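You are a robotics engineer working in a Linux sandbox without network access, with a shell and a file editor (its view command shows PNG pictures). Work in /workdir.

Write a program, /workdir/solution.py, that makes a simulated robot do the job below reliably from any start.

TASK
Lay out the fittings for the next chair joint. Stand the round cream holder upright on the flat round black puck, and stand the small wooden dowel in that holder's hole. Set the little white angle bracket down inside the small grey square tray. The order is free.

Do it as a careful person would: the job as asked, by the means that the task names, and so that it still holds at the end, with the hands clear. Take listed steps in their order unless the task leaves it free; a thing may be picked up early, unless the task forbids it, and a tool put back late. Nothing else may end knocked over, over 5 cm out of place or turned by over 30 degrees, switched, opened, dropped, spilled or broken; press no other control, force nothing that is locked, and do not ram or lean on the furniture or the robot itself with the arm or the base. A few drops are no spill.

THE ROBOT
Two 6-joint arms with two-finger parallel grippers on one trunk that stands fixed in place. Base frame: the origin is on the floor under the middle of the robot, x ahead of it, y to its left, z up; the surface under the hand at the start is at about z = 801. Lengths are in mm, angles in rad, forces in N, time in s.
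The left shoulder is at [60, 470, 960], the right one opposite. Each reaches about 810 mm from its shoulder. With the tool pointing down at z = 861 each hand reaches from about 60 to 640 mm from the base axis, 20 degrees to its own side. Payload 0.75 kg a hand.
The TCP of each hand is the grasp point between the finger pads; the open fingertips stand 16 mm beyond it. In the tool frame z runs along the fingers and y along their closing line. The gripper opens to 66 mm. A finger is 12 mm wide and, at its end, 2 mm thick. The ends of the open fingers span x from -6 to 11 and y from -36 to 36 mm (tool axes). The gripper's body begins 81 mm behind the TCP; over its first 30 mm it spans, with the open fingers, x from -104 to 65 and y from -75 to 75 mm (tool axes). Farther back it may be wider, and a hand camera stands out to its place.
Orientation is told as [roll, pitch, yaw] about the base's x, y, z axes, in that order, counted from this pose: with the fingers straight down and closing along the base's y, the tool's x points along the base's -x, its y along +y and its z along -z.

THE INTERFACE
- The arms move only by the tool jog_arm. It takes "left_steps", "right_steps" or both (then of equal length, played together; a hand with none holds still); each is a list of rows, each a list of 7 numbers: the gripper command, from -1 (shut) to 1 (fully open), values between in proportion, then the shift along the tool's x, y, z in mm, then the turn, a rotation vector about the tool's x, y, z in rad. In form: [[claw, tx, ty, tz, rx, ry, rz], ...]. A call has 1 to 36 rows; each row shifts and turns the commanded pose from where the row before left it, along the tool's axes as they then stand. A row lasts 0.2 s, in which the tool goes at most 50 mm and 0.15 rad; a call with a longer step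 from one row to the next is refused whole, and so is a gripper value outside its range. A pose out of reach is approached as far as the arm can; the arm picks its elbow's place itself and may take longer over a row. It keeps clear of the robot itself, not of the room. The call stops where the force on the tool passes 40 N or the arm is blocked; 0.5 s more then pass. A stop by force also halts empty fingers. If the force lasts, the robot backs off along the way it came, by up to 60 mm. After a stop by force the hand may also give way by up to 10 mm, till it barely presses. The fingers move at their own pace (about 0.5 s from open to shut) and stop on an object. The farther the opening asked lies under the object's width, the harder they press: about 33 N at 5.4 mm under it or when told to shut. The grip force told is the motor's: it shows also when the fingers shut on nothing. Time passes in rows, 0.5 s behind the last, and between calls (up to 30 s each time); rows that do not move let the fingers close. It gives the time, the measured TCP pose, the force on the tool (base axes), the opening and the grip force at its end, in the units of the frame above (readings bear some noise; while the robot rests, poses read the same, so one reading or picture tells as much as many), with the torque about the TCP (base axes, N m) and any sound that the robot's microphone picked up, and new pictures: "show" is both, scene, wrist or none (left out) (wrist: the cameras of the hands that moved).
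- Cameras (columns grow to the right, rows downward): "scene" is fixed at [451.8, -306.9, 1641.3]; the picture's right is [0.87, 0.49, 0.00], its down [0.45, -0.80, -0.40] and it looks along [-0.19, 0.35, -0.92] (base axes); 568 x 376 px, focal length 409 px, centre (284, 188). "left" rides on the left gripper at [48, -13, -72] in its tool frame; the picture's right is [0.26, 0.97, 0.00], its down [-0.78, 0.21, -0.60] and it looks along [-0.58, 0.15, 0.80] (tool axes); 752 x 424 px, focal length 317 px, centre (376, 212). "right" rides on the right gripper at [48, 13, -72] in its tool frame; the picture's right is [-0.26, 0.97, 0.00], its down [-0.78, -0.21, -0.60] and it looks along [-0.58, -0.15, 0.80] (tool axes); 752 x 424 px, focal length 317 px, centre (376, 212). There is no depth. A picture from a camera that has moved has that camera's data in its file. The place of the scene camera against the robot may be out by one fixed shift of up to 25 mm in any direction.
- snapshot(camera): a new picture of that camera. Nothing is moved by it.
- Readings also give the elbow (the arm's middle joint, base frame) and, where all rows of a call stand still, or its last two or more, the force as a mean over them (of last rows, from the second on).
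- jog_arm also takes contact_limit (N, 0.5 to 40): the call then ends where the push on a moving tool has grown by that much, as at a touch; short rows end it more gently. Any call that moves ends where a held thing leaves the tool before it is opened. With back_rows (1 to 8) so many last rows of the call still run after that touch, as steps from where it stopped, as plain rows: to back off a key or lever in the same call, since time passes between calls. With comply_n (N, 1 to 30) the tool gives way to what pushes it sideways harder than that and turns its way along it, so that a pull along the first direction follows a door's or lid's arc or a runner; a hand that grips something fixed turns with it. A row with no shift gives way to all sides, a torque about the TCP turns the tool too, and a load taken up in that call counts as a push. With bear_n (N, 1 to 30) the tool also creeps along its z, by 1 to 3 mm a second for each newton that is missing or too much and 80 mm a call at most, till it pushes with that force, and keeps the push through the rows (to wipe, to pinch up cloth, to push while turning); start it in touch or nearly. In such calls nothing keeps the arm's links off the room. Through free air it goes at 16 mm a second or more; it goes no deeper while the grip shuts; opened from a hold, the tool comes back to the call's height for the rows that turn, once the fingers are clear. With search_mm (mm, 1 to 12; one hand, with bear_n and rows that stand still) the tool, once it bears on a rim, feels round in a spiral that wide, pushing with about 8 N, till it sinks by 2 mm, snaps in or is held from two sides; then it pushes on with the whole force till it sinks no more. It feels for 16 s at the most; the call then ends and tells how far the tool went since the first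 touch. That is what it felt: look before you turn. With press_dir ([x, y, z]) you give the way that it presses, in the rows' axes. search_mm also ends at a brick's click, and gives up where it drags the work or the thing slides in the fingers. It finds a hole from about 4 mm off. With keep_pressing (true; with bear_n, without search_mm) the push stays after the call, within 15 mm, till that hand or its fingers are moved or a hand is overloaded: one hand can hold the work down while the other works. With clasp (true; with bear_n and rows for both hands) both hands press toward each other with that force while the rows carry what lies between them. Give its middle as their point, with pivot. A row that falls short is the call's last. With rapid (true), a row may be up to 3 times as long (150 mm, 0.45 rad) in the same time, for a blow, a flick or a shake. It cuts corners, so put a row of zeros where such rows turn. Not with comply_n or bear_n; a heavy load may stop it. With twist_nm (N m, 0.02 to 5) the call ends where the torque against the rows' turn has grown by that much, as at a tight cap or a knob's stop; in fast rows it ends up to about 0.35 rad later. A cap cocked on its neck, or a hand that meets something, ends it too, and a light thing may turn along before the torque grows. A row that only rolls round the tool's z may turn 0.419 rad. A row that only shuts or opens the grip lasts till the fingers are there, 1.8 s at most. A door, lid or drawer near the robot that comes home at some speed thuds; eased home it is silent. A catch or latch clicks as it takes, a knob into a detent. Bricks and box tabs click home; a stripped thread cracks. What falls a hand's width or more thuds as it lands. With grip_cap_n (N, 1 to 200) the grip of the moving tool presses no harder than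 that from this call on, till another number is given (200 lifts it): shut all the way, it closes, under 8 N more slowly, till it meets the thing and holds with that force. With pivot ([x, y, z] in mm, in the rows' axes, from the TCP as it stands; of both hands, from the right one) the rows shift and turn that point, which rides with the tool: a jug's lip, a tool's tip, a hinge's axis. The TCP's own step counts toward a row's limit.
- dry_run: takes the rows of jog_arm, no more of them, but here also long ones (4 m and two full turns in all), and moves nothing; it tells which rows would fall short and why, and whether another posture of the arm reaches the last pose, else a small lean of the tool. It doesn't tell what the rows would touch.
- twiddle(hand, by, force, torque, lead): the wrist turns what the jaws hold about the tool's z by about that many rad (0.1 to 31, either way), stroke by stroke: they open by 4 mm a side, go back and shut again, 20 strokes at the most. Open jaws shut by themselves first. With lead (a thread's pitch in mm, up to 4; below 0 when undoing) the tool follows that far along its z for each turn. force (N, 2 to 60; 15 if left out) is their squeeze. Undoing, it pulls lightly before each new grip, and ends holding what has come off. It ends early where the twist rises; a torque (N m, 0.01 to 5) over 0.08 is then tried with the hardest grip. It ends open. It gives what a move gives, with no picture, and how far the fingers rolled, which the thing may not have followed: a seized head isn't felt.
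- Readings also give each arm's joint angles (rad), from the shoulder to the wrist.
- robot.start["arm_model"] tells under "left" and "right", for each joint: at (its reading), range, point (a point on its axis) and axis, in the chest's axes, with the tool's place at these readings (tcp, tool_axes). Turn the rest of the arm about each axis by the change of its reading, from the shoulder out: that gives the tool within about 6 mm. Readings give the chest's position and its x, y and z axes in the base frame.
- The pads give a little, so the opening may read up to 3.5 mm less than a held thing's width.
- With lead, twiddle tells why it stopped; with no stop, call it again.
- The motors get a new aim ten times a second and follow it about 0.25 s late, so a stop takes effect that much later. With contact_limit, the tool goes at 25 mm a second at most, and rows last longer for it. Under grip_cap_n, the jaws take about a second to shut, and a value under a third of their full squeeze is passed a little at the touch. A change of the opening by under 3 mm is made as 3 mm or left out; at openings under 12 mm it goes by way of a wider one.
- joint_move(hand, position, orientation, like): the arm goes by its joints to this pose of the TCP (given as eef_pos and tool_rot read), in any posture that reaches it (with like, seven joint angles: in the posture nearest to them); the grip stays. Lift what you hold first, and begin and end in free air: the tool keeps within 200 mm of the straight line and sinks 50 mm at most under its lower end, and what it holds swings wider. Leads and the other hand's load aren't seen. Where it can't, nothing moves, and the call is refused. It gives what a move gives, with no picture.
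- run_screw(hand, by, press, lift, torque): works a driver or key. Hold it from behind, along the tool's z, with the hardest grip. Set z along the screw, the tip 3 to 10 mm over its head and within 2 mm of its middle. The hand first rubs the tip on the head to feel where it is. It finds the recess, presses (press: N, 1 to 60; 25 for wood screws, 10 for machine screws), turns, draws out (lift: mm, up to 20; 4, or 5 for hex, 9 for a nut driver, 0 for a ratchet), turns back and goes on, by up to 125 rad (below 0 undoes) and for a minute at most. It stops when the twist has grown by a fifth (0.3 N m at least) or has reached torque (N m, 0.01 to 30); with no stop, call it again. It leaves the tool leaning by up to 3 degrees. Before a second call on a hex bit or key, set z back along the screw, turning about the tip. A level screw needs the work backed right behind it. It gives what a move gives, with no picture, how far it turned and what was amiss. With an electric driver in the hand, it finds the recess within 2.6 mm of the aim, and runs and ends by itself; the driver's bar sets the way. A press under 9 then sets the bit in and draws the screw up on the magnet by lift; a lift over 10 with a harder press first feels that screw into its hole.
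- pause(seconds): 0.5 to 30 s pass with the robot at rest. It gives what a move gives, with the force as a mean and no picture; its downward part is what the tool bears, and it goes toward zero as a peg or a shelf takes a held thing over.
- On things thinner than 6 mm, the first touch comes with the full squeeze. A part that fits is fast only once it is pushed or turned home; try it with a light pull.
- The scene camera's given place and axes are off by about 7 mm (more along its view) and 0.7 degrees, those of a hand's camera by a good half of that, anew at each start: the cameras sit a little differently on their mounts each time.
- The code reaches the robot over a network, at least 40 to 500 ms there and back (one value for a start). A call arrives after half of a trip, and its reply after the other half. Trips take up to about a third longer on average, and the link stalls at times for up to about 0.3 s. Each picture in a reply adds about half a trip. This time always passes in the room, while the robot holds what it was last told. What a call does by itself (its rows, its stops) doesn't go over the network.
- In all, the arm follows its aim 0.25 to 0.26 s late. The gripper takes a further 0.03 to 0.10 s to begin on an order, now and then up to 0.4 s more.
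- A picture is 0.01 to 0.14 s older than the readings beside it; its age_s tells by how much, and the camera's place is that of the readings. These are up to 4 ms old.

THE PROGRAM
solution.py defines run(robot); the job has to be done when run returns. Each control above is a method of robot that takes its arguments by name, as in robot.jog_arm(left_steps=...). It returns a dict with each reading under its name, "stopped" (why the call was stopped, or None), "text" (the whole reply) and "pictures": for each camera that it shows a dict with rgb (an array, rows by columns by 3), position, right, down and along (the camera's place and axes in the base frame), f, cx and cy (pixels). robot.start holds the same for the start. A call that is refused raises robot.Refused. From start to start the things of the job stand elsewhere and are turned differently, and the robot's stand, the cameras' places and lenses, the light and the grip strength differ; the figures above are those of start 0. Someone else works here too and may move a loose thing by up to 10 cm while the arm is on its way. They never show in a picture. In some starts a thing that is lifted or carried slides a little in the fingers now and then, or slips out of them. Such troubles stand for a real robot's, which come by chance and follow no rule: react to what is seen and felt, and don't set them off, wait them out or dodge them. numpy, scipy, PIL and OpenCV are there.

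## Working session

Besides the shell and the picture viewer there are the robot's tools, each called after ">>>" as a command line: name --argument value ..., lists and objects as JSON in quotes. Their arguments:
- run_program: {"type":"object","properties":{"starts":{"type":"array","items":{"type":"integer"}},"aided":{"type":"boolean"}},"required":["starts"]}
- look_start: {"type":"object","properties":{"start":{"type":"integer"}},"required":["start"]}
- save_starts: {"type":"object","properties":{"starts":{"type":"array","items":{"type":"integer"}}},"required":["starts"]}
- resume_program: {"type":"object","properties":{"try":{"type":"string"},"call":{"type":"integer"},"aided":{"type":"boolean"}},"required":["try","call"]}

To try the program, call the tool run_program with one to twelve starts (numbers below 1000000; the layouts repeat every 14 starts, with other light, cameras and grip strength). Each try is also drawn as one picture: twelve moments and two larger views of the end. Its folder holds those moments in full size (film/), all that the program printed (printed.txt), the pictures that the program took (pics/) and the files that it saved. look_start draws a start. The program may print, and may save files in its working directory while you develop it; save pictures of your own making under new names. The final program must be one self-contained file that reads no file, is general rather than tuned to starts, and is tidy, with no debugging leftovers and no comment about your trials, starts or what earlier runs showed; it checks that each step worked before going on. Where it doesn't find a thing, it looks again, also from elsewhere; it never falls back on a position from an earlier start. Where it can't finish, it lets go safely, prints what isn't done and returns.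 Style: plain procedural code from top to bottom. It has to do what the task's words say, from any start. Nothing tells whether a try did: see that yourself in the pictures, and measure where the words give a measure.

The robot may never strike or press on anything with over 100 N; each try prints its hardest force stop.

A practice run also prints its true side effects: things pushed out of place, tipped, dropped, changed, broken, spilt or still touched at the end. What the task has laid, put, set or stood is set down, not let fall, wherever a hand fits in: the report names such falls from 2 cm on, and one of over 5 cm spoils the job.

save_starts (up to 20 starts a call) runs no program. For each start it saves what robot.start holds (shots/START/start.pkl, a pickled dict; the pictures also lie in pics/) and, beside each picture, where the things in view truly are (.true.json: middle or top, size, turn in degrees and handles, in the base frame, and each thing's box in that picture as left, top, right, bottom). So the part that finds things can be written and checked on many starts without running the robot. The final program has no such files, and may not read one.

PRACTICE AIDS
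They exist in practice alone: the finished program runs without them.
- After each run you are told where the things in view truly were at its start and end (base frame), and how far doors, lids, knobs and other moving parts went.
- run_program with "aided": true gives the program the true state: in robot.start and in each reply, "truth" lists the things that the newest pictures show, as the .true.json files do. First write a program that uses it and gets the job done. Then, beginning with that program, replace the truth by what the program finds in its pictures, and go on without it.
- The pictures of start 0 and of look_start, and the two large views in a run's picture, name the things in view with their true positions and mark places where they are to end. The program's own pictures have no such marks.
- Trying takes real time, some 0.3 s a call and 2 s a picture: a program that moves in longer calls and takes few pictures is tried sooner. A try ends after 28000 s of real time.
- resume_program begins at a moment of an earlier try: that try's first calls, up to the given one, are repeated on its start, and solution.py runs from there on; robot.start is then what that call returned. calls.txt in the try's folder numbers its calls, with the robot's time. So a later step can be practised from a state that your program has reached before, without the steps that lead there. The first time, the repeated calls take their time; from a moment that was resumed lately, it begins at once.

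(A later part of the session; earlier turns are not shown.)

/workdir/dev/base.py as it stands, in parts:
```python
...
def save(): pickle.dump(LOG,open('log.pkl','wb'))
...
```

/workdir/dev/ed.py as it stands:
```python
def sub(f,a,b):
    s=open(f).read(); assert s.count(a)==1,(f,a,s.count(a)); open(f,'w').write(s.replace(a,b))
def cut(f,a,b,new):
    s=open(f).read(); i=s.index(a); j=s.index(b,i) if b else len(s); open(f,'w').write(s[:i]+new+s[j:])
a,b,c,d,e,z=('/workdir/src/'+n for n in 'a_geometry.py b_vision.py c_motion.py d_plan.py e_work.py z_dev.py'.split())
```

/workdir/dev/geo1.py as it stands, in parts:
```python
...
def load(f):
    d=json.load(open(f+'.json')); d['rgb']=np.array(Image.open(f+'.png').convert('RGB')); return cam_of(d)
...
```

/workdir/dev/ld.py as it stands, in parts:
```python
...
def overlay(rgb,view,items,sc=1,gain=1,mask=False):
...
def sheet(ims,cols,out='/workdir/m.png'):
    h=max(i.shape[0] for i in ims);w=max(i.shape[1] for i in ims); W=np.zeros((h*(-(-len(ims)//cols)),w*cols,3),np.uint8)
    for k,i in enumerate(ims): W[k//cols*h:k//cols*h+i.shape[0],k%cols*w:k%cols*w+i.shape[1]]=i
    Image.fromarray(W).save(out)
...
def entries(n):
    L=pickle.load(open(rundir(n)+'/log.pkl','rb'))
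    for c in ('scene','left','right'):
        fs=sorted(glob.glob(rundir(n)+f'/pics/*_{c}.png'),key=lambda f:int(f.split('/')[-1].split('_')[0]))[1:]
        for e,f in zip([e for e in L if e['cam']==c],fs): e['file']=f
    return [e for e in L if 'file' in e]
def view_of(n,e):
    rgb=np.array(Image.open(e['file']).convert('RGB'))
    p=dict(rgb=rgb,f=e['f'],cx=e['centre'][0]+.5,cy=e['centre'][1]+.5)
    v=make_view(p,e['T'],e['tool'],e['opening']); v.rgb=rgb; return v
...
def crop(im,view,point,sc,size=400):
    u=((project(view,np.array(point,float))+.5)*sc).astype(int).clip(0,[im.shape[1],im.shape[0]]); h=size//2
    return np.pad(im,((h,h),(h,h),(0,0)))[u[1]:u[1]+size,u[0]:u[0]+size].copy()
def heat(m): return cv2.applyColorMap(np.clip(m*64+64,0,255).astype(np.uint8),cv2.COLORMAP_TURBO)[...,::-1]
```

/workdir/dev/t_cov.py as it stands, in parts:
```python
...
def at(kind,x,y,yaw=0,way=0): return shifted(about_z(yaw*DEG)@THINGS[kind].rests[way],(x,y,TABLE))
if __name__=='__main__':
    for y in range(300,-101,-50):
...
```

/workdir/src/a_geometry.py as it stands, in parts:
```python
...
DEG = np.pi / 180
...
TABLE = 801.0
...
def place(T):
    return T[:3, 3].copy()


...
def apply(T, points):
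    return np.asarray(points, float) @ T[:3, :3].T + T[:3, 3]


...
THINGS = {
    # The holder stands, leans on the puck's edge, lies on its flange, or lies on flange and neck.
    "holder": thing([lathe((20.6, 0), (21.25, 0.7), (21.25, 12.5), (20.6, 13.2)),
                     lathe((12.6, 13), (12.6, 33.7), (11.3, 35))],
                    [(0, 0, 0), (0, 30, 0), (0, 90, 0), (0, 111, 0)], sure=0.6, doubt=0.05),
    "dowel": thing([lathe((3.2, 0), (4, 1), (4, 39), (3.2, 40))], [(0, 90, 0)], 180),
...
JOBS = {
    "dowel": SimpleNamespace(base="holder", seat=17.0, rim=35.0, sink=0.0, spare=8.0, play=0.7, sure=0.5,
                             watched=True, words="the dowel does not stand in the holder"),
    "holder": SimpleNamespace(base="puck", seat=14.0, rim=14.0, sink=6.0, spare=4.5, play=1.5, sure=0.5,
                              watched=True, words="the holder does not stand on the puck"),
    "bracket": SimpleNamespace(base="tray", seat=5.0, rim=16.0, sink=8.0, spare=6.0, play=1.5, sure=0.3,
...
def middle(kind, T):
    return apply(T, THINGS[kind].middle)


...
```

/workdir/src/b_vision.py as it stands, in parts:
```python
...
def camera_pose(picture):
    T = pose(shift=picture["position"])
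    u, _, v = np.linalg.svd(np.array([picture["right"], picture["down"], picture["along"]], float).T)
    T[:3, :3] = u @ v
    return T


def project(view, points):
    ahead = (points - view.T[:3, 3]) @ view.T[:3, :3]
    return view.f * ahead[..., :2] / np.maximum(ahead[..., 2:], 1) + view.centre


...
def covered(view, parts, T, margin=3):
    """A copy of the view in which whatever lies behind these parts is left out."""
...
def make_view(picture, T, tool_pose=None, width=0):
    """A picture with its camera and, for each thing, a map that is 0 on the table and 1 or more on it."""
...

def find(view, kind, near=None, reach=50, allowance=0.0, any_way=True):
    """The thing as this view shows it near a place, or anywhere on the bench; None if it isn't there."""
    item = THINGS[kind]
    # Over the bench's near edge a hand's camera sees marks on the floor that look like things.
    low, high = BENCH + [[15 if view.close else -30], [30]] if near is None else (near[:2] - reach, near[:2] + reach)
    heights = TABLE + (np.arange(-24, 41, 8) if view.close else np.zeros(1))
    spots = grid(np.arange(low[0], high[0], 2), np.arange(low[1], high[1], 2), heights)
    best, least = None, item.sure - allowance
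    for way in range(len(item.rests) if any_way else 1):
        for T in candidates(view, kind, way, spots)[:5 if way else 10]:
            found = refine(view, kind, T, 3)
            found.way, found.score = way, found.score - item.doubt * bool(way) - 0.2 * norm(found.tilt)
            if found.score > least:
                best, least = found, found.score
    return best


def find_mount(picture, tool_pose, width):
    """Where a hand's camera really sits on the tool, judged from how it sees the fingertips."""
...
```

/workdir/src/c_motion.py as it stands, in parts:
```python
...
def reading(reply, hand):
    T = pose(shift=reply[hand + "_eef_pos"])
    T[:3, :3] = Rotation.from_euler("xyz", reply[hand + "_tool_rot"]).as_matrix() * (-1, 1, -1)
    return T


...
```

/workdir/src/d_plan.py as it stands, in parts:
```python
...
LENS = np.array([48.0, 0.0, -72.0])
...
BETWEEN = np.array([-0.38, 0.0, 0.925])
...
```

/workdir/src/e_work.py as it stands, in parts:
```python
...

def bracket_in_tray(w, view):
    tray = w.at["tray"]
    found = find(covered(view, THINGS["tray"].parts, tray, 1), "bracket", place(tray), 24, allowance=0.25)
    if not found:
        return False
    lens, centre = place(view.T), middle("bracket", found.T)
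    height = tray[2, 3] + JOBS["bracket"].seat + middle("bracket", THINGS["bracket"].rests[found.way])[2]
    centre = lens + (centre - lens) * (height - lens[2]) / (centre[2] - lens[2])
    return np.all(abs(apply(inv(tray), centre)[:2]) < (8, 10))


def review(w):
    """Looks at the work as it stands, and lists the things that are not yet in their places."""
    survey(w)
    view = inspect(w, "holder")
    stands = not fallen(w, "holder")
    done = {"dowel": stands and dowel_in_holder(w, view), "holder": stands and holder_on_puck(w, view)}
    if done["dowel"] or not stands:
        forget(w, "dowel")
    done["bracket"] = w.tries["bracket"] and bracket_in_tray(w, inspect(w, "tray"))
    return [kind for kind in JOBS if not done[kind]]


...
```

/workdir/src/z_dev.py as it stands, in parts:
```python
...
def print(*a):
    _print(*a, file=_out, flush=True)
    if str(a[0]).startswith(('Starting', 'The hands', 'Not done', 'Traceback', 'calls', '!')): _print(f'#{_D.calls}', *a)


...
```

View /workdir/runs/033_start112/film.png

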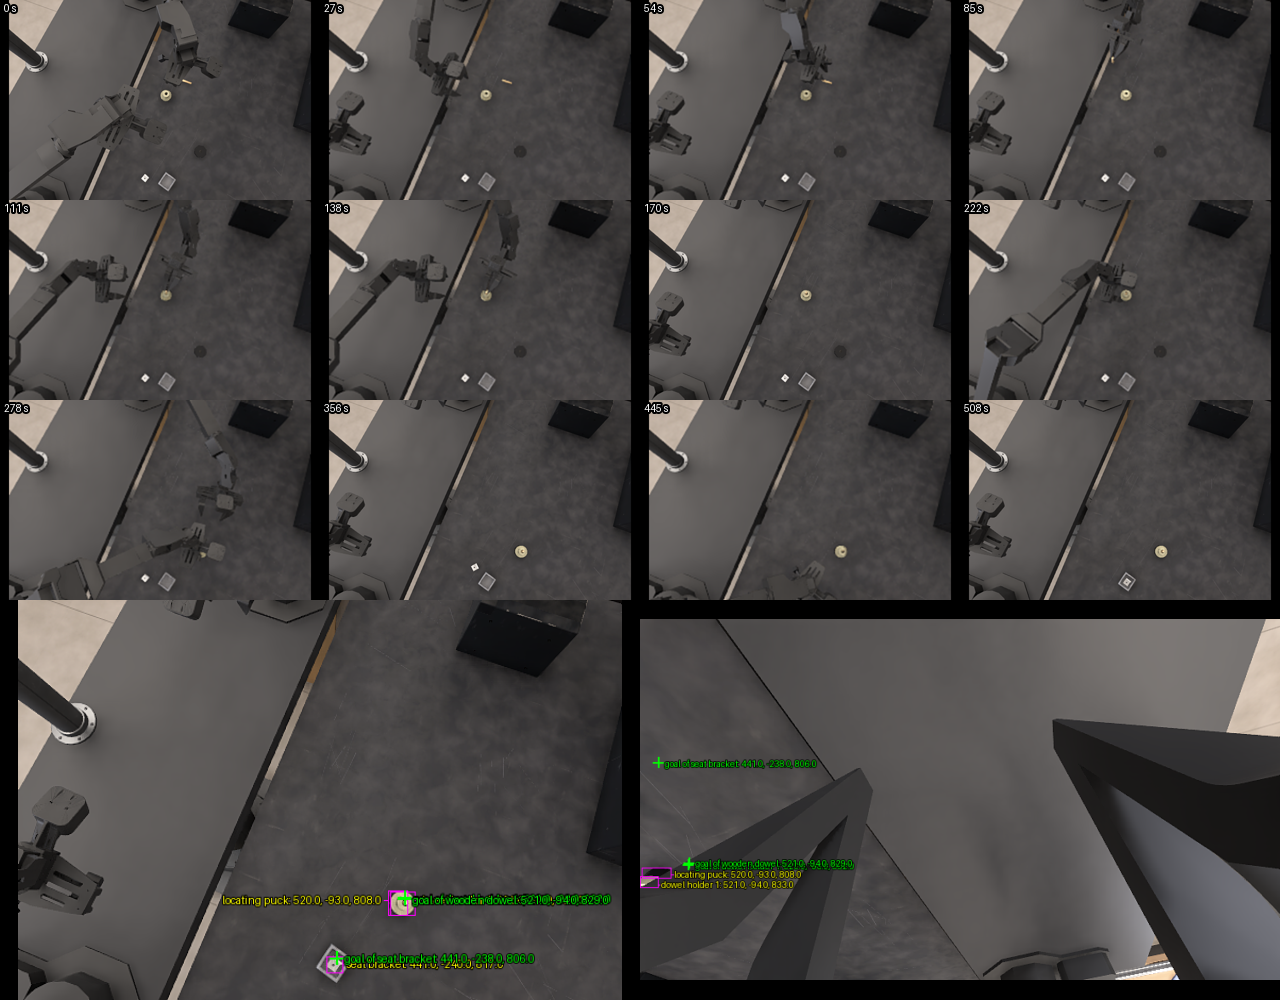

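View /workdir/runs/033_start123/film.png

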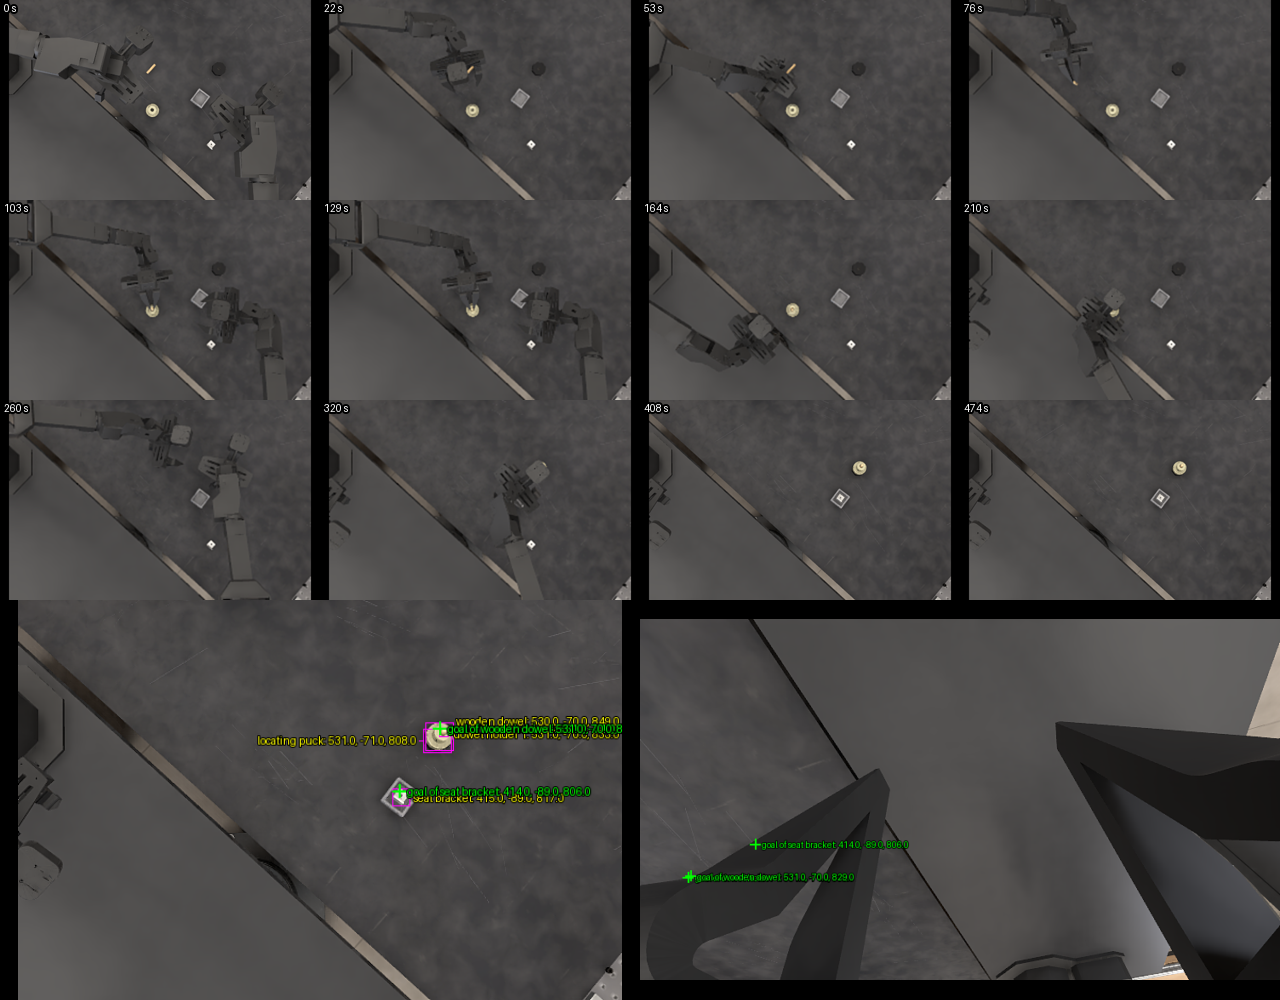

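```bash
cd /workdir; ls runs/033_start123/pics/*.png | xargs -n1 basename | tr '\n' ' '; echo; ls runs/033_start112/pics/*.png | xargs -n1 basename | tr '\n' ' '
```

```text
000_left.png 000_right.png 000_scene.png 007_scene.png 012_left.png 018_left.png 022_left.png 026_left.png 052_left.png 057_right.png 059_right.png 063_left.png 063_right.png 065_left.png 065_right.png 111_scene.png 115_left.png 122_right.png 127_right.png 132_right.png 136_right.png 155_right.png 159_left.png 162_left.png 164_left.png 164_right.png 167_left.png 167_right.png 195_scene.png 198_right.png 203_right.png 206_right.png 210_right.png 213_right.png 231_right.png 233_right.png 235_right.png 262_scene.png 265_right.png 269_right.png 273_right.png 276_scene.png 279_right.png 283_right.png 
000_left.png 000_right.png 000_scene.png 007_scene.png 011_left.png 018_left.png 023_left.png 026_left.png 049_left.png 053_right.png 055_right.png 059_left.png 059_right.png 061_left.png 061_right.png 117_scene.png 121_left.png 128_right.png 132_right.png 136_right.png 140_right.png 153_right.png 158_left.png 160_left.png 162_left.png 162_right.png 166_left.png 166_right.png 191_scene.png 194_right.png 199_right.png 202_right.png 206_right.png 212_scene.png 216_right.png 222_right.png 225_right.png 228_right.png 232_right.png 235_right.png 251_right.png 253_right.png 255_right.png 288_scene.png 291_right.png 296_right.png 
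```

>>> save_starts --starts '[123]'

```text
shots/123: start.pkl, pics/000_scene.true.json, pics/000_right.true.json, pics/000_left.true.json
```

```bash
cd /workdir; python3 - <<'E'
from PIL import Image
fs=['033_start112/pics/291_right','033_start123/pics/269_right','033_start123/pics/273_right','033_start123/pics/283_right']
W=Image.new('RGB',(1504,848))
for i,f in enumerate(fs): W.paste(Image.open(f'runs/{f}.png'),(752*(i%2),424*(i//2)))
W.save('m.png')
E
tail -5 runs/033_start123/calls.txt | cut -c1-300
```

```text
241 463.4 s jog_arm
242 464.7 s jog_arm
243 465.7 s jog_arm
244 472.6 s jog_arm
245 473.8 s jog_arm
```

View /workdir/m.png

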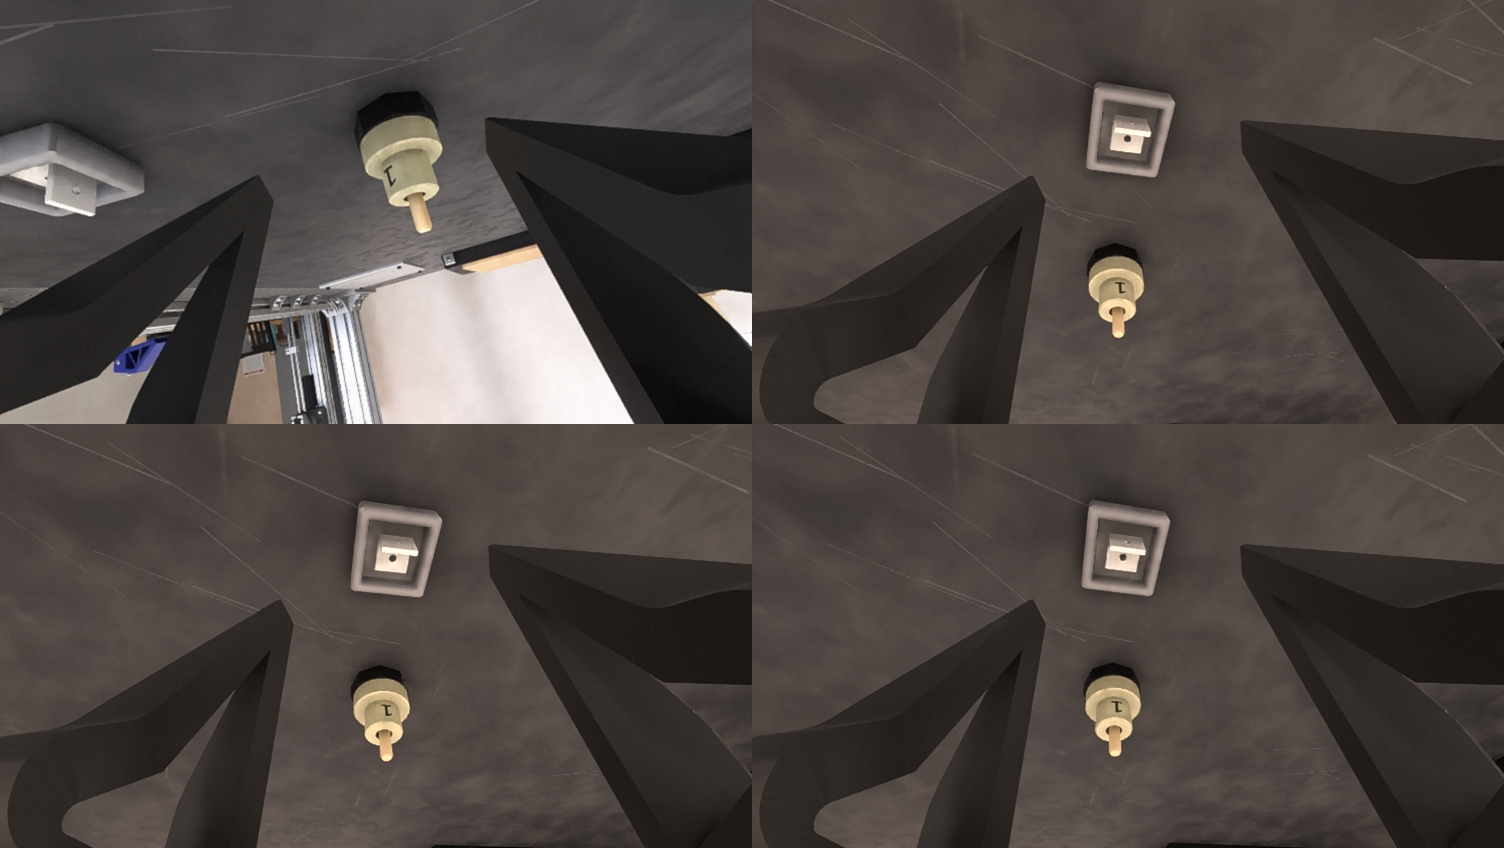

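```bash
cd /workdir/dev && cat t_in.py | head -30; cat > t_123.py <<'E'
from ld import *
S=pickle.load(open('/workdir/shots/123/start.pkl','rb'))
T0=reading(S,'right'); nominal=inv(T0)@camera_pose(S['pictures']['right']); mount=find_mount(S['pictures']['right'],T0,66)
ims=[]
for n in (269,273,283):
    f=f'/workdir/runs/033_start123/pics/{n}_right'
    j=json.load(open(f+'.json')); j['rgb']=np.array(Image.open(f+'.png').convert('RGB'))
    Tt=camera_pose(j)@inv(nominal); v=make_view(j,Tt@mount,Tt,66)
    t=find(v,'tray',np.array([414,-89,809.])); print(n,t.score,place(t.T),t.tilt/DEG)
    cv=covered(v,THINGS['tray'].parts,t.T,1)
    b=find(cv,'bracket',place(t.T),24,allowance=0.6); print('  ',b and (b.score,b.way,middle('bracket',b.T)))
    w=SimpleNamespace(at={'tray':t.T}); print('  ',bracket_in_tray(w,v))
    ims.append(crop(overlay(j['rgb'],cv,[(THINGS['bracket'].parts,b.T,(255,0,0))] if b else [],4,mask=True),v,place(t.T),4,500))
    ims.append(crop(cv2.resize(heat(v.maps['bracket']),None,fx=4,fy=4),v,place(t.T),4,500))
    u=project(v,middle('bracket',b.T) if b else place(t.T)).astype(int); print('   rgb',j['rgb'][u[1]+8,u[0]-8],np.median(j['rgb'][:100].reshape(-1,3),0))
sheet(ims[::2]+ims[1::2],3)
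E
python3 t_123.py
```

```text
from ld import *
for run in sorted(r.split('/')[-1] for p in sys.argv[1:] for r in glob.glob('/workdir/runs/'+p+'*')):
    for e in entries(run):
        if e['who'].startswith('inspect<next_job') and e['cam']!='scene' and 'tray' in e['truth'] and 'tray' in e['at']:
            v=view_of(run,e); h=e['cam']
            c=project(v,middle('tray',e['at']['tray']))
            if norm(c-project(v,apply(e['tool'],LENS+190*BETWEEN)))>25: continue
            f=find(v,'tray',middle('tray',e['at']['tray']))
            if not f: print(run,e['call'],'no tray'); continue
            tr=e['truth']; inside='bracket' in tr and norm(np.subtract(tr['bracket']['centre'],tr['tray']['centre'])[:2])<12
            g=find(covered(v,THINGS['tray'].parts,f.T,1),'bracket',place(f.T),24,allowance=0.6)
            s=''
            if g:
                lens, centre = place(v.T), middle("bracket", g.T)
                height = f.T[2, 3] + 5 + middle("bracket", THINGS["bracket"].rests[g.way])[2]
                centre = lens + (centre - lens) * (height - lens[2]) / (centre[2] - lens[2])
                s=f"{g.score:.2f} way {g.way} at {apply(inv(f.T),centre)[:2]}"
            print(run,e['call'],'IN ' if inside else 'out',s)
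269 0.9360237375610603 [419.87 -94.45 796.89] [-0.13 -0.45 -0.  ]
   (np.float64(0.7436755993572046), 0, array([421.34, -93.52, 812.73]))
   True
   rgb [248 224 203] [77. 69. 64.]
273 0.9435945364403386 [418.23 -94.89 797.28] [-0.22 -0.21 -0.  ]
   (np.float64(0.7603834046765117), 0, array([420.14, -93.62, 812.07]))
   True
   rgb [255 236 215] [78. 69. 65.]
283 0.9501979545565233 [419.74 -95.03 797.06] [-0.17 -0.43 -0.  ]
   (np.float64(0.7472278645512664), 0, array([415.31, -95.87, 849.65]))
   False
   rgb [135 121 115] [76. 68. 63.]
```

View /workdir/m.png

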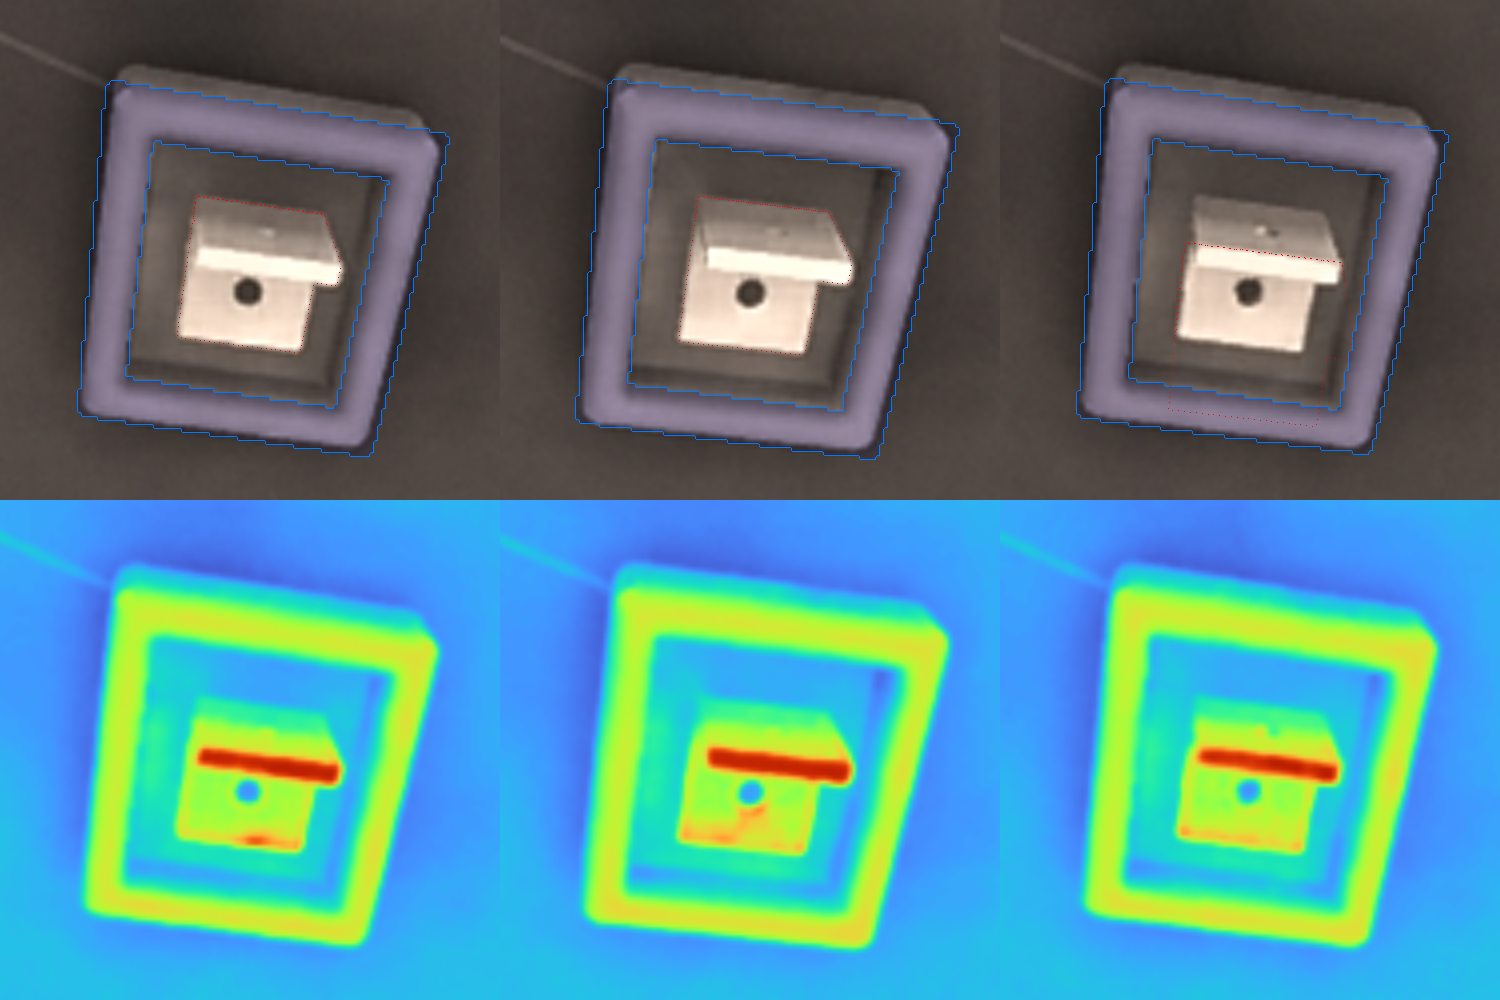

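```bash
cd /workdir/dev && python3 - <<'E'
from ed import *
sub(b,'''def find(view, kind, near=None, reach=50, allowance=0.0, any_way=True):
    """The thing as this view shows it near a place, or anywhere on the bench; None if it isn't there."""
''','''def find(view, kind, near=None, reach=50, allowance=0.0, any_way=True, floor=None):
    """The thing as this view shows it near a place, or anywhere on the bench; None if it isn't there.

    A hand's height is known only roughly, so its view is searched at several levels unless a floor is given.
    """
''')
sub(b,'''    heights = TABLE + (np.arange(-24, 41, 8) if view.close else np.zeros(1))
''','''    heights = [floor] if floor else TABLE + np.arange(-24, 41, 8) if view.close else [TABLE]
''')
cut(e,'def bracket_in_tray(','def review(','''def bracket_in_tray(w, view):
    tray = w.at["tray"]
    floor = tray[2, 3] + JOBS["bracket"].seat
    found = find(covered(view, THINGS["tray"].parts, tray, 1), "bracket", place(tray), 24, allowance=0.25, floor=floor)
    if not found:
        return False
    # The fit tells the direction better than the distance.
    lens, centre = place(view.T), middle("bracket", found.T)
    height = floor + middle("bracket", THINGS["bracket"].rests[found.way])[2]
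    centre = lens + (centre - lens) * (height - lens[2]) / (centre[2] - lens[2])
    return np.all(abs(apply(inv(tray), centre)[:2]) < (8, 10))


''')
E
cat > t_in.py <<'E'
from ld import *
def test(v,near):
    f=find(v,'tray',near)
    if not f: return 'no tray'
    s=''
    for floor in (None,f.T[2,3]+5):
        g=find(covered(v,THINGS['tray'].parts,f.T,1),'bracket',place(f.T),24,allowance=0.6,floor=floor)
        if g:
            lens, centre = place(v.T), middle("bracket", g.T)
            height = f.T[2, 3] + 5 + middle("bracket", THINGS["bracket"].rests[g.way])[2]
            dz=centre[2]-height
            centre = lens + (centre - lens) * (height - lens[2]) / (centre[2] - lens[2])
            p=apply(inv(f.T),centre)
            s+=f" | {g.score:.2f} way {g.way} at {p[0]:5.1f} {p[1]:5.1f} dz {dz:5.1f}"
        else: s+=' | none'
    return s
if __name__=='__main__':
  for run in sorted(r.split('/')[-1] for p in sys.argv[1:] for r in glob.glob('/workdir/runs/'+p+'*')):
    for e in entries(run):
        if e['who'].startswith('inspect') and e['cam']!='scene' and 'tray' in e['truth'] and 'tray' in e['at']:
            v=view_of(run,e); h=e['cam']
            c=project(v,middle('tray',e['at']['tray']))
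            if norm(c-project(v,apply(e['tool'],LENS+190*BETWEEN)))>25: continue
            tr=e['truth']; inside='bracket' in tr and norm(np.subtract(tr['bracket']['centre'],tr['tray']['centre'])[:2])<12
            print(run,e['call'],'IN ' if inside else 'out',test(v,middle('tray',e['at']['tray'])),flush=True)
E
(python3 t_in.py 015 016 017 > in1.txt & python3 t_in.py 018 019 020 032 > in2.txt; wait); cat in1.txt in2.txt | grep IN; cat in1.txt in2.txt | grep out | grep -v "none | none"; cat in1.txt in2.txt | grep -c out; sed -i "s/b=find(cv,'bracket',place(t.T),24,allowance=0.6)/b=find(cv,'bracket',place(t.T),24,allowance=0.6,floor=t.T[2,3]+5)/" t_123.py; python3 t_123.py
```

```text
015_start10 253 IN   | 0.67 way 0 at   1.6  -0.4 dz  -9.4 | 0.74 way 0 at   0.4  -0.9 dz  -0.9
015_start10 267 IN   | 0.69 way 0 at   1.2  -0.9 dz  -9.7 | 0.72 way 0 at   0.4  -1.0 dz  -1.0
015_start11 353 IN   | 0.81 way 0 at  -2.3  -1.9 dz  -7.2 | 0.81 way 0 at  -2.2  -2.2 dz   0.1
015_start14 368 IN   | 0.91 way 0 at  -0.1  -1.0 dz  -4.9 | 0.91 way 0 at  -0.2  -0.9 dz  -0.7
015_start15 399 IN   | 0.64 way 0 at   4.0   0.2 dz -10.9 | 0.68 way 0 at   4.4   0.2 dz  -0.9
015_start16 493 IN   | 0.78 way 0 at  -3.9  -6.3 dz -29.7 | 0.81 way 0 at  -3.7  -4.1 dz  -1.1
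015_start17 511 IN   | 0.86 way 0 at   1.9   1.6 dz  -2.9 | 0.85 way 0 at   1.8   1.6 dz  -1.0
015_start18 373 IN   | 0.91 way 0 at   2.5   0.4 dz  -0.7 | 0.91 way 0 at   2.5   0.3 dz  -0.0
015_start7 482 IN   | 0.95 way 0 at   0.7  -2.0 dz  -1.4 | 0.95 way 0 at   0.7  -2.0 dz   0.4
015_start8 247 IN   | 0.92 way 0 at   0.7  -2.1 dz  -2.9 | 0.93 way 0 at   0.7  -2.2 dz  -0.2
015_start9 231 IN   | 0.72 way 0 at  -1.0   2.7 dz  -1.2 | 0.72 way 0 at  -1.0   2.6 dz  -0.4
016_start12 505 IN   | 0.79 way 0 at  -0.4   2.8 dz -29.5 | 0.77 way 0 at   1.8   2.1 dz  -0.1
016_start13 287 IN   | 0.70 way 0 at   2.1  -7.1 dz -21.9 | 0.73 way 0 at   1.1   0.3 dz   0.3
016_start19 239 IN   | 0.91 way 0 at   0.6   1.3 dz  -2.7 | 0.90 way 0 at   0.5   1.3 dz  -0.3
016_start20 251 IN   | 0.93 way 0 at   0.5  -0.2 dz  -2.4 | 0.93 way 0 at   0.5  -0.1 dz   0.7
016_start21 355 IN   | 0.91 way 0 at   1.9  -0.9 dz  -2.7 | 0.91 way 0 at   1.9  -0.9 dz  -1.4
016_start22 511 IN   | 0.90 way 0 at   0.2   0.0 dz  -1.4 | 0.91 way 0 at   0.1   0.1 dz   0.7
017_start12 274 IN   | 0.77 way 0 at   0.7   1.1 dz -10.8 | 0.79 way 0 at   1.1   1.1 dz  -0.6
017_start20 275 IN   | 0.86 way 0 at  -1.1  -1.1 dz   2.0 | 0.86 way 0 at  -0.9  -1.0 dz   0.1
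017_start21 247 IN   | 0.93 way 0 at   0.9  -0.2 dz  -3.9 | 0.93 way 0 at   0.9  -0.2 dz  -1.8
017_start23 232 IN   | 0.87 way 0 at   0.6  -0.3 dz   2.9 | 0.88 way 0 at   0.4  -0.3 dz   5.5
017_start24 248 IN   | 0.96 way 0 at  -0.1  -1.6 dz  -1.8 | 0.96 way 0 at  -0.2  -1.6 dz  -2.1
017_start25 233 IN   | 0.87 way 0 at   1.3  -0.2 dz  -6.4 | 0.90 way 0 at   1.3  -0.5 dz   0.6
017_start26 256 IN   | 0.81 way 0 at   0.8   0.1 dz  -6.4 | 0.81 way 0 at   1.1   0.1 dz  -1.3
017_start27 228 IN   | 0.64 way 0 at  -1.4   0.8 dz -12.0 | 0.70 way 0 at  -1.4   0.4 dz   0.1
017_start27 241 IN   | 0.65 way 0 at  -1.4   0.9 dz -11.6 | 0.71 way 0 at  -1.5   0.4 dz   0.0
017_start28 259 IN   | 0.88 way 0 at   0.7  -1.6 dz  -7.8 | 0.85 way 0 at   0.9  -1.9 dz  -1.1
017_start29 272 IN   | 0.89 way 0 at   2.9  -0.2 dz  -0.4 | 0.89 way 0 at   3.0  -0.2 dz   0.9
017_start30 229 IN   | 0.90 way 0 at   2.2  -0.2 dz  -4.6 | 0.91 way 0 at   2.2  -0.3 dz  -1.4
017_start31 235 IN   | 0.91 way 0 at  -0.8  -0.5 dz -10.7 | 0.91 way 0 at  -0.9  -0.8 dz  -2.6
018_start32 599 IN   | 0.77 way 1 at  -0.9  -1.6 dz   0.1 | 0.78 way 1 at  -0.9  -1.5 dz   1.0
018_start33 339 IN   | 0.90 way 0 at  -1.4  -2.4 dz  -4.5 | 0.87 way 0 at  -1.7  -2.5 dz   1.9
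018_start34 329 IN   | 0.90 way 0 at  -6.2  -6.3 dz  -5.5 | 0.89 way 0 at  -6.3  -6.4 dz  -1.9
018_start35 324 IN   | 0.94 way 0 at   0.5  -0.3 dz   1.1 | 0.94 way 0 at   0.6  -0.4 dz  -0.9
018_start36 360 IN   | 0.92 way 0 at  -1.7   0.2 dz   2.6 | 0.92 way 0 at  -1.7   0.2 dz   0.9
019_start38 259 IN   | 0.94 way 0 at  -0.9  -2.5 dz   0.7 | 0.94 way 0 at  -0.9  -2.5 dz  -1.6
019_start39 276 IN   | 0.91 way 0 at   0.3  -1.8 dz  -3.9 | 0.91 way 0 at   0.3  -1.8 dz  -3.9
019_start40 361 IN   | 0.77 way 0 at   1.8   0.8 dz   0.5 | 0.77 way 0 at   1.8   0.8 dz  -0.8
019_start42 295 IN   | 0.88 way 0 at  -1.4   1.2 dz  -5.4 | 0.86 way 0 at  -1.5   1.3 dz  -1.1
019_start45 252 IN   | 0.91 way 0 at   1.6  -1.0 dz  -6.7 | 0.89 way 0 at   1.6  -1.3 dz   0.1
019_start47 234 IN   | 0.85 way 0 at  -1.9  -0.9 dz  -3.1 | 0.85 way 0 at  -2.0  -0.9 dz  -1.3
020_start41 355 IN   | 0.91 way 0 at  -0.3  -1.1 dz  -6.8 | 0.89 way 0 at  -0.6  -1.4 dz   1.3
020_start43 478 IN   | 0.93 way 0 at  -0.1  -1.3 dz   3.9 | 0.92 way 0 at  -0.1  -1.3 dz   2.3
020_start43 504 IN   | 0.93 way 0 at  -0.2  -1.3 dz   6.4 | 0.93 way 0 at  -0.4  -1.2 dz   2.3
020_start43 529 IN   | 0.91 way 0 at  -0.6  -1.3 dz   3.2 | 0.93 way 0 at  -0.7  -1.2 dz   1.5
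020_start43 568 IN   | 0.94 way 0 at  -0.4  -1.2 dz   0.0 | 0.93 way 0 at  -0.4  -1.2 dz   1.5
020_start43 620 IN   | 0.92 way 0 at  -0.6  -1.3 dz   0.7 | 0.92 way 0 at  -0.5  -1.3 dz   1.8
020_start43 663 IN   | 0.93 way 0 at  -0.3  -1.3 dz   4.2 | 0.93 way 0 at  -0.4  -1.3 dz   2.4
020_start43 707 IN   | 0.92 way 0 at  -0.3  -1.2 dz   0.3 | 0.92 way 0 at  -0.3  -1.2 dz   0.9
020_start43 733 IN   | 0.92 way 0 at  -0.4  -1.3 dz   0.2 | 0.92 way 0 at  -0.3  -1.3 dz   1.7
020_start43 758 IN   | 0.93 way 0 at  -0.4  -1.3 dz   0.6 | 0.93 way 0 at  -0.4  -1.3 dz   1.9
020_start43 784 IN   | 0.92 way 0 at  -0.1  -1.3 dz   5.0 | 0.92 way 0 at  -0.2  -1.2 dz   1.1
020_start43 890 IN   | 0.93 way 0 at  -0.6  -1.3 dz   1.4 | 0.93 way 0 at  -0.5  -1.3 dz   2.2
020_start43 974 IN   | 0.92 way 0 at  -0.6  -1.3 dz   4.3 | 0.93 way 0 at  -0.6  -1.3 dz   2.5
020_start48 779 IN   | 0.94 way 0 at  -1.4   0.0 dz   4.2 | 0.94 way 0 at  -1.3   0.0 dz   3.5
020_start48 832 IN   | 0.93 way 0 at  -1.7  -0.1 dz   5.2 | 0.93 way 0 at  -1.7  -0.1 dz   4.1
020_start48 911 IN   | 0.93 way 0 at  -1.0  -0.1 dz   0.8 | 0.93 way 0 at  -1.0  -0.1 dz   0.3
020_start48 979 IN   | 0.93 way 0 at  -1.2  -0.1 dz   0.9 | 0.93 way 0 at  -1.2  -0.1 dz   1.0
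032_start50 424 IN   | 0.94 way 0 at  -2.1  -1.5 dz  -0.9 | 0.94 way 0 at  -2.1  -1.4 dz   0.9
032_start51 415 IN   | 0.92 way 0 at   0.3  -3.7 dz   1.0 | 0.92 way 0 at   0.3  -3.7 dz   0.1
032_start52 464 IN   | 0.98 way 0 at  -1.5  -0.6 dz  -4.3 | 0.98 way 0 at  -1.6  -0.6 dz  -1.4
032_start53 408 IN   | 0.94 way 0 at  -0.1  -1.2 dz -11.0 | 0.94 way 0 at   0.0  -1.3 dz  -4.6
015_start10 183 out  | 0.42 way 0 at -11.8 -12.0 dz  23.9 | 0.40 way 0 at -13.9 -13.6 dz   0.3
015_start11 171 out  | 0.31 way 0 at  -3.7  12.0 dz  28.8 | 0.28 way 0 at  -9.9  15.6 dz   0.0
015_start11 230 out  | 0.31 way 0 at  -5.5  -0.9 dz  36.8 | 0.29 way 0 at  -9.8  15.6 dz   0.0
015_start11 290 out  | 0.31 way 0 at  -5.8  -1.2 dz  36.9 | 0.27 way 2 at   1.7  -2.3 dz   0.0
015_start14 308 out  | 0.26 way 0 at  13.4  -6.4 dz   5.0 | 0.41 way 0 at  12.9  14.3 dz   0.8
015_start15 337 out  | 0.33 way 0 at  -9.8   1.4 dz  34.3 | 0.28 way 0 at -12.9   4.9 dz   0.0
015_start16 425 out  | 0.41 way 2 at  -5.0  -1.2 dz  36.2 | 0.25 way 2 at  -0.9   1.8 dz   0.0
015_start17 420 out  | 0.31 way 2 at  -2.5   4.4 dz  34.1 | 0.25 way 0 at   3.6  15.8 dz   0.0
015_start17 440 out  | 0.30 way 2 at  -2.2   3.8 dz  34.3 | 0.26 way 0 at   3.6  15.8 dz   0.0
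015_start18 166 out  | 0.37 way 2 at   0.6   7.7 dz  39.1 | 0.27 way 0 at -12.5  15.3 dz   0.0
015_start18 234 out  | 0.47 way 2 at  -1.9   6.0 dz  45.3 | 0.23 way 0 at   9.9  15.2 dz   0.0
015_start18 302 out  | 0.38 way 2 at   3.0   5.9 dz  45.9 | 0.24 way 0 at   5.4  15.2 dz   0.0
015_start7 178 out  | 0.31 way 2 at   0.5   6.2 dz  36.9 | 0.24 way 0 at  11.7  16.2 dz   0.0
015_start7 199 out  | 0.34 way 0 at   1.7  11.0 dz  36.9 | 0.31 way 0 at  -1.0  15.6 dz   0.0
015_start7 418 out  | 0.41 way 0 at  12.2  15.6 dz  -3.0 | 0.31 way 0 at  -1.5  15.5 dz   0.0
015_start8 164 out  | 0.47 way 0 at  10.8  13.3 dz  20.4 | 0.41 way 0 at  -0.3  15.2 dz   0.3
015_start8 182 out  | 0.46 way 0 at  11.5  14.2 dz  11.2 | 0.41 way 0 at  -1.2  15.1 dz   1.0
015_start9 160 out  | 0.41 way 2 at  -4.3   6.6 dz  37.4 | 0.27 way 0 at  -9.7  15.6 dz   0.0
016_start12 419 out  | 0.48 way 0 at -10.4 -13.8 dz  27.0 | 0.43 way 0 at -12.7   6.6 dz   0.8
016_start12 440 out  | 0.47 way 0 at -13.4 -15.2 dz   3.7 | 0.41 way 0 at -12.8   6.5 dz   0.8
016_start13 219 out  | 0.38 way 0 at  10.0  12.9 dz  25.3 | 0.33 way 0 at  12.8  14.9 dz   0.0
016_start19 166 out  | 0.24 way 2 at   1.6   2.0 dz  27.1 | 0.45 way 0 at  11.7  15.1 dz   0.8
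016_start20 182 out  | 0.40 way 0 at  14.0 -15.0 dz  -6.3 | 0.39 way 0 at  13.3  12.7 dz   0.4
016_start21 215 out  | 0.31 way 2 at   2.9   1.2 dz  27.5 | 0.25 way 2 at  -0.0   0.0 dz   0.0
016_start21 287 out  | 0.30 way 2 at   5.7   2.5 dz  36.0 | 0.25 way 2 at  -0.0   0.0 dz   0.0
016_start22 155 out  | 0.36 way 0 at  12.2 -11.7 dz  11.3 | 0.30 way 0 at  13.1   6.4 dz   0.0
016_start22 448 out  | 0.35 way 0 at   9.3  -1.2 dz  35.7 | 0.29 way 0 at  13.7  -6.7 dz   0.0
017_start12 192 out  | 0.44 way 0 at -11.3   5.8 dz  18.7 | 0.43 way 0 at -12.8   6.6 dz   0.6
017_start12 211 out  | 0.46 way 0 at -12.0   6.0 dz  10.3 | 0.43 way 0 at -12.8   6.5 dz   0.6
017_start20 212 out  | 0.45 way 0 at  14.0 -14.9 dz  -6.8 | 0.44 way 0 at  13.6 -14.6 dz  -0.7
017_start21 181 out  | 0.29 way 0 at  -0.4   5.2 dz  27.5 | 0.23 way 2 at   1.6  -1.1 dz   0.0
017_start23 162 out  | 0.32 way 2 at   2.1   2.1 dz  27.0 | 0.25 way 0 at   3.7  11.5 dz   0.0
017_start24 172 out  | 0.46 way 0 at  13.6 -12.3 dz -15.7 | 0.45 way 0 at  12.4  -0.9 dz   1.4
017_start25 173 out  | 0.51 way 0 at -11.9  14.7 dz   7.1 | 0.50 way 0 at -12.2  15.2 dz   0.4
017_start26 188 out  | 0.42 way 0 at -10.5   5.2 dz  25.0 | 0.39 way 0 at -12.7 -11.4 dz   0.9
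017_start27 168 out  | 0.31 way 0 at   2.3  11.8 dz  33.1 | 0.31 way 0 at  12.8  14.9 dz   0.0
017_start28 187 out  | 0.25 way 0 at  11.1  -0.7 dz  23.6 | 0.22 way 0 at   0.4  -1.8 dz   0.0
017_start29 209 out  | 0.32 way 0 at -14.8 -13.8 dz -19.5 | 0.33 way 0 at -13.7 -14.1 dz   0.0
017_start30 170 out  | 0.28 way 2 at  -5.0   3.1 dz  33.6 | 0.44 way 0 at   0.4  14.8 dz   1.1
017_start31 176 out  | 0.37 way 0 at   3.2  13.5 dz  25.5 | 0.41 way 0 at   5.9  15.4 dz   0.6
018_start32 414 out  | 0.34 way 2 at  -5.4   6.2 dz  38.8 | 0.38 way 0 at -13.4  16.4 dz  -0.3
018_start32 437 out  | 0.45 way 2 at  -1.7   5.6 dz  45.9 | 0.41 way 0 at -13.5  16.5 dz  -0.5
018_start32 480 out  | 0.40 way 0 at -13.3  16.4 dz  -2.3 | 0.42 way 0 at -11.3  16.2 dz   0.3
018_start32 540 out  | 0.49 way 2 at  -2.0   5.8 dz  45.4 | 0.42 way 0 at -11.1  16.3 dz   0.2
018_start33 272 out  | 0.25 way 0 at  -3.5  -4.3 dz  37.2 | 0.23 way 0 at  -0.8   1.9 dz   0.0
018_start34 284 out  | 0.37 way 0 at   9.7   0.0 dz  32.0 | 0.35 way 0 at  12.9  11.1 dz   0.0
018_start35 262 out  | 0.28 way 2 at   3.6   3.5 dz  36.1 | none
018_start36 274 out  | 0.44 way 0 at  12.4 -14.0 dz  12.0 | 0.42 way 0 at  13.4 -14.7 dz   0.1
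018_start36 299 out  | 0.45 way 0 at  11.7 -13.5 dz  20.3 | 0.43 way 0 at  13.5 -14.6 dz   0.1
019_start38 189 out  | 0.40 way 0 at  13.2  -0.6 dz  -5.1 | 0.42 way 0 at  12.8  -0.5 dz   0.8
019_start39 189 out  | 0.29 way 0 at  -0.8  10.6 dz  39.4 | 0.29 way 0 at   4.1  15.4 dz   0.0
019_start39 209 out  | 0.44 way 0 at -12.8  15.8 dz  -8.2 | 0.44 way 0 at -12.5  15.3 dz  -0.2
019_start39 212 out  | 0.32 way 0 at   4.7  16.1 dz  -9.0 | none
019_start40 295 out  | 0.25 way 0 at   3.1  -5.8 dz  33.1 | none
019_start42 215 out  | 0.22 way 2 at   2.0   0.9 dz  25.0 | none
019_start45 185 out  | 0.42 way 0 at   7.3  17.2 dz -29.6 | 0.37 way 0 at   7.2  15.4 dz   0.1
019_start47 169 out  | 0.30 way 2 at   0.9   2.0 dz  27.3 | none
020_start41 290 out  | 0.41 way 0 at  14.6  17.9 dz -31.2 | 0.41 way 0 at  13.0  15.6 dz   0.2
020_start43 392 out  | 0.29 way 2 at  -6.0   1.5 dz  35.7 | 0.46 way 0 at -13.0   7.2 dz   0.7
020_start48 662 out  | 0.42 way 0 at  11.7  12.3 dz  18.2 | 0.41 way 0 at  13.5  13.1 dz  -0.0
032_start50 298 out  | 0.47 way 0 at   9.6 -12.4 dz  37.2 | 0.43 way 0 at  13.3 -14.9 dz   0.2
032_start50 355 out  | 0.44 way 0 at  14.7 -15.8 dz -20.0 | 0.45 way 0 at  13.3 -14.7 dz   0.3
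032_start50 358 out  | 0.47 way 0 at  12.9 -14.3 dz   4.8 | 0.45 way 0 at  13.3 -14.6 dz   0.3
032_start51 282 out  | 0.31 way 0 at   2.4  -4.1 dz  35.4 | 0.26 way 0 at  14.2  14.0 dz   0.0
032_start51 345 out  | 0.31 way 2 at  -1.6   4.4 dz  27.6 | 0.27 way 0 at  14.2  14.0 dz   0.0
032_start51 348 out  | 0.30 way 2 at   1.2   8.0 dz  27.3 | 0.27 way 0 at  14.2  14.0 dz   0.0
032_start52 336 out  | 0.49 way 0 at  11.8   0.0 dz  11.0 | 0.49 way 0 at  12.6   0.6 dz   1.2
032_start52 396 out  | 0.47 way 0 at  11.8   0.8 dz  10.6 | 0.47 way 0 at  12.6   1.2 dz   0.9
032_start52 399 out  | 0.47 way 0 at  11.2  -0.4 dz  19.1 | 0.47 way 0 at  12.5   0.1 dz   1.7
032_start53 294 out  | 0.34 way 0 at   1.0   7.3 dz  38.5 | 0.41 way 0 at -12.3  15.2 dz   0.0
032_start53 347 out  | 0.31 way 0 at   1.3   7.0 dz  38.2 | 0.29 way 0 at -12.0  15.7 dz   0.0
032_start53 350 out  | 0.36 way 2 at  -3.5   2.1 dz  30.2 | 0.27 way 2 at   1.7  -2.3 dz   0.0
72
269 0.9360237375610603 [419.87 -94.45 796.89] [-0.13 -0.45 -0.  ]
   (np.float64(0.7467182630103862), 0, array([421.13, -93.58, 813.28]))
   True
   rgb [248 224 203] [77. 69. 64.]
273 0.9435945364403386 [418.23 -94.89 797.28] [-0.22 -0.21 -0.  ]
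   (np.float64(0.7640772210160375), 0, array([419.73, -93.84, 813.27]))
   True
   rgb [255 236 215] [78. 69. 65.]
283 0.9501979545565233 [419.74 -95.03 797.06] [-0.17 -0.43 -0.  ]
   (np.float64(0.7625568816065199), 0, array([421.09, -94.14, 813.35]))
   True
   rgb [251 227 208] [76. 68. 63.]
```

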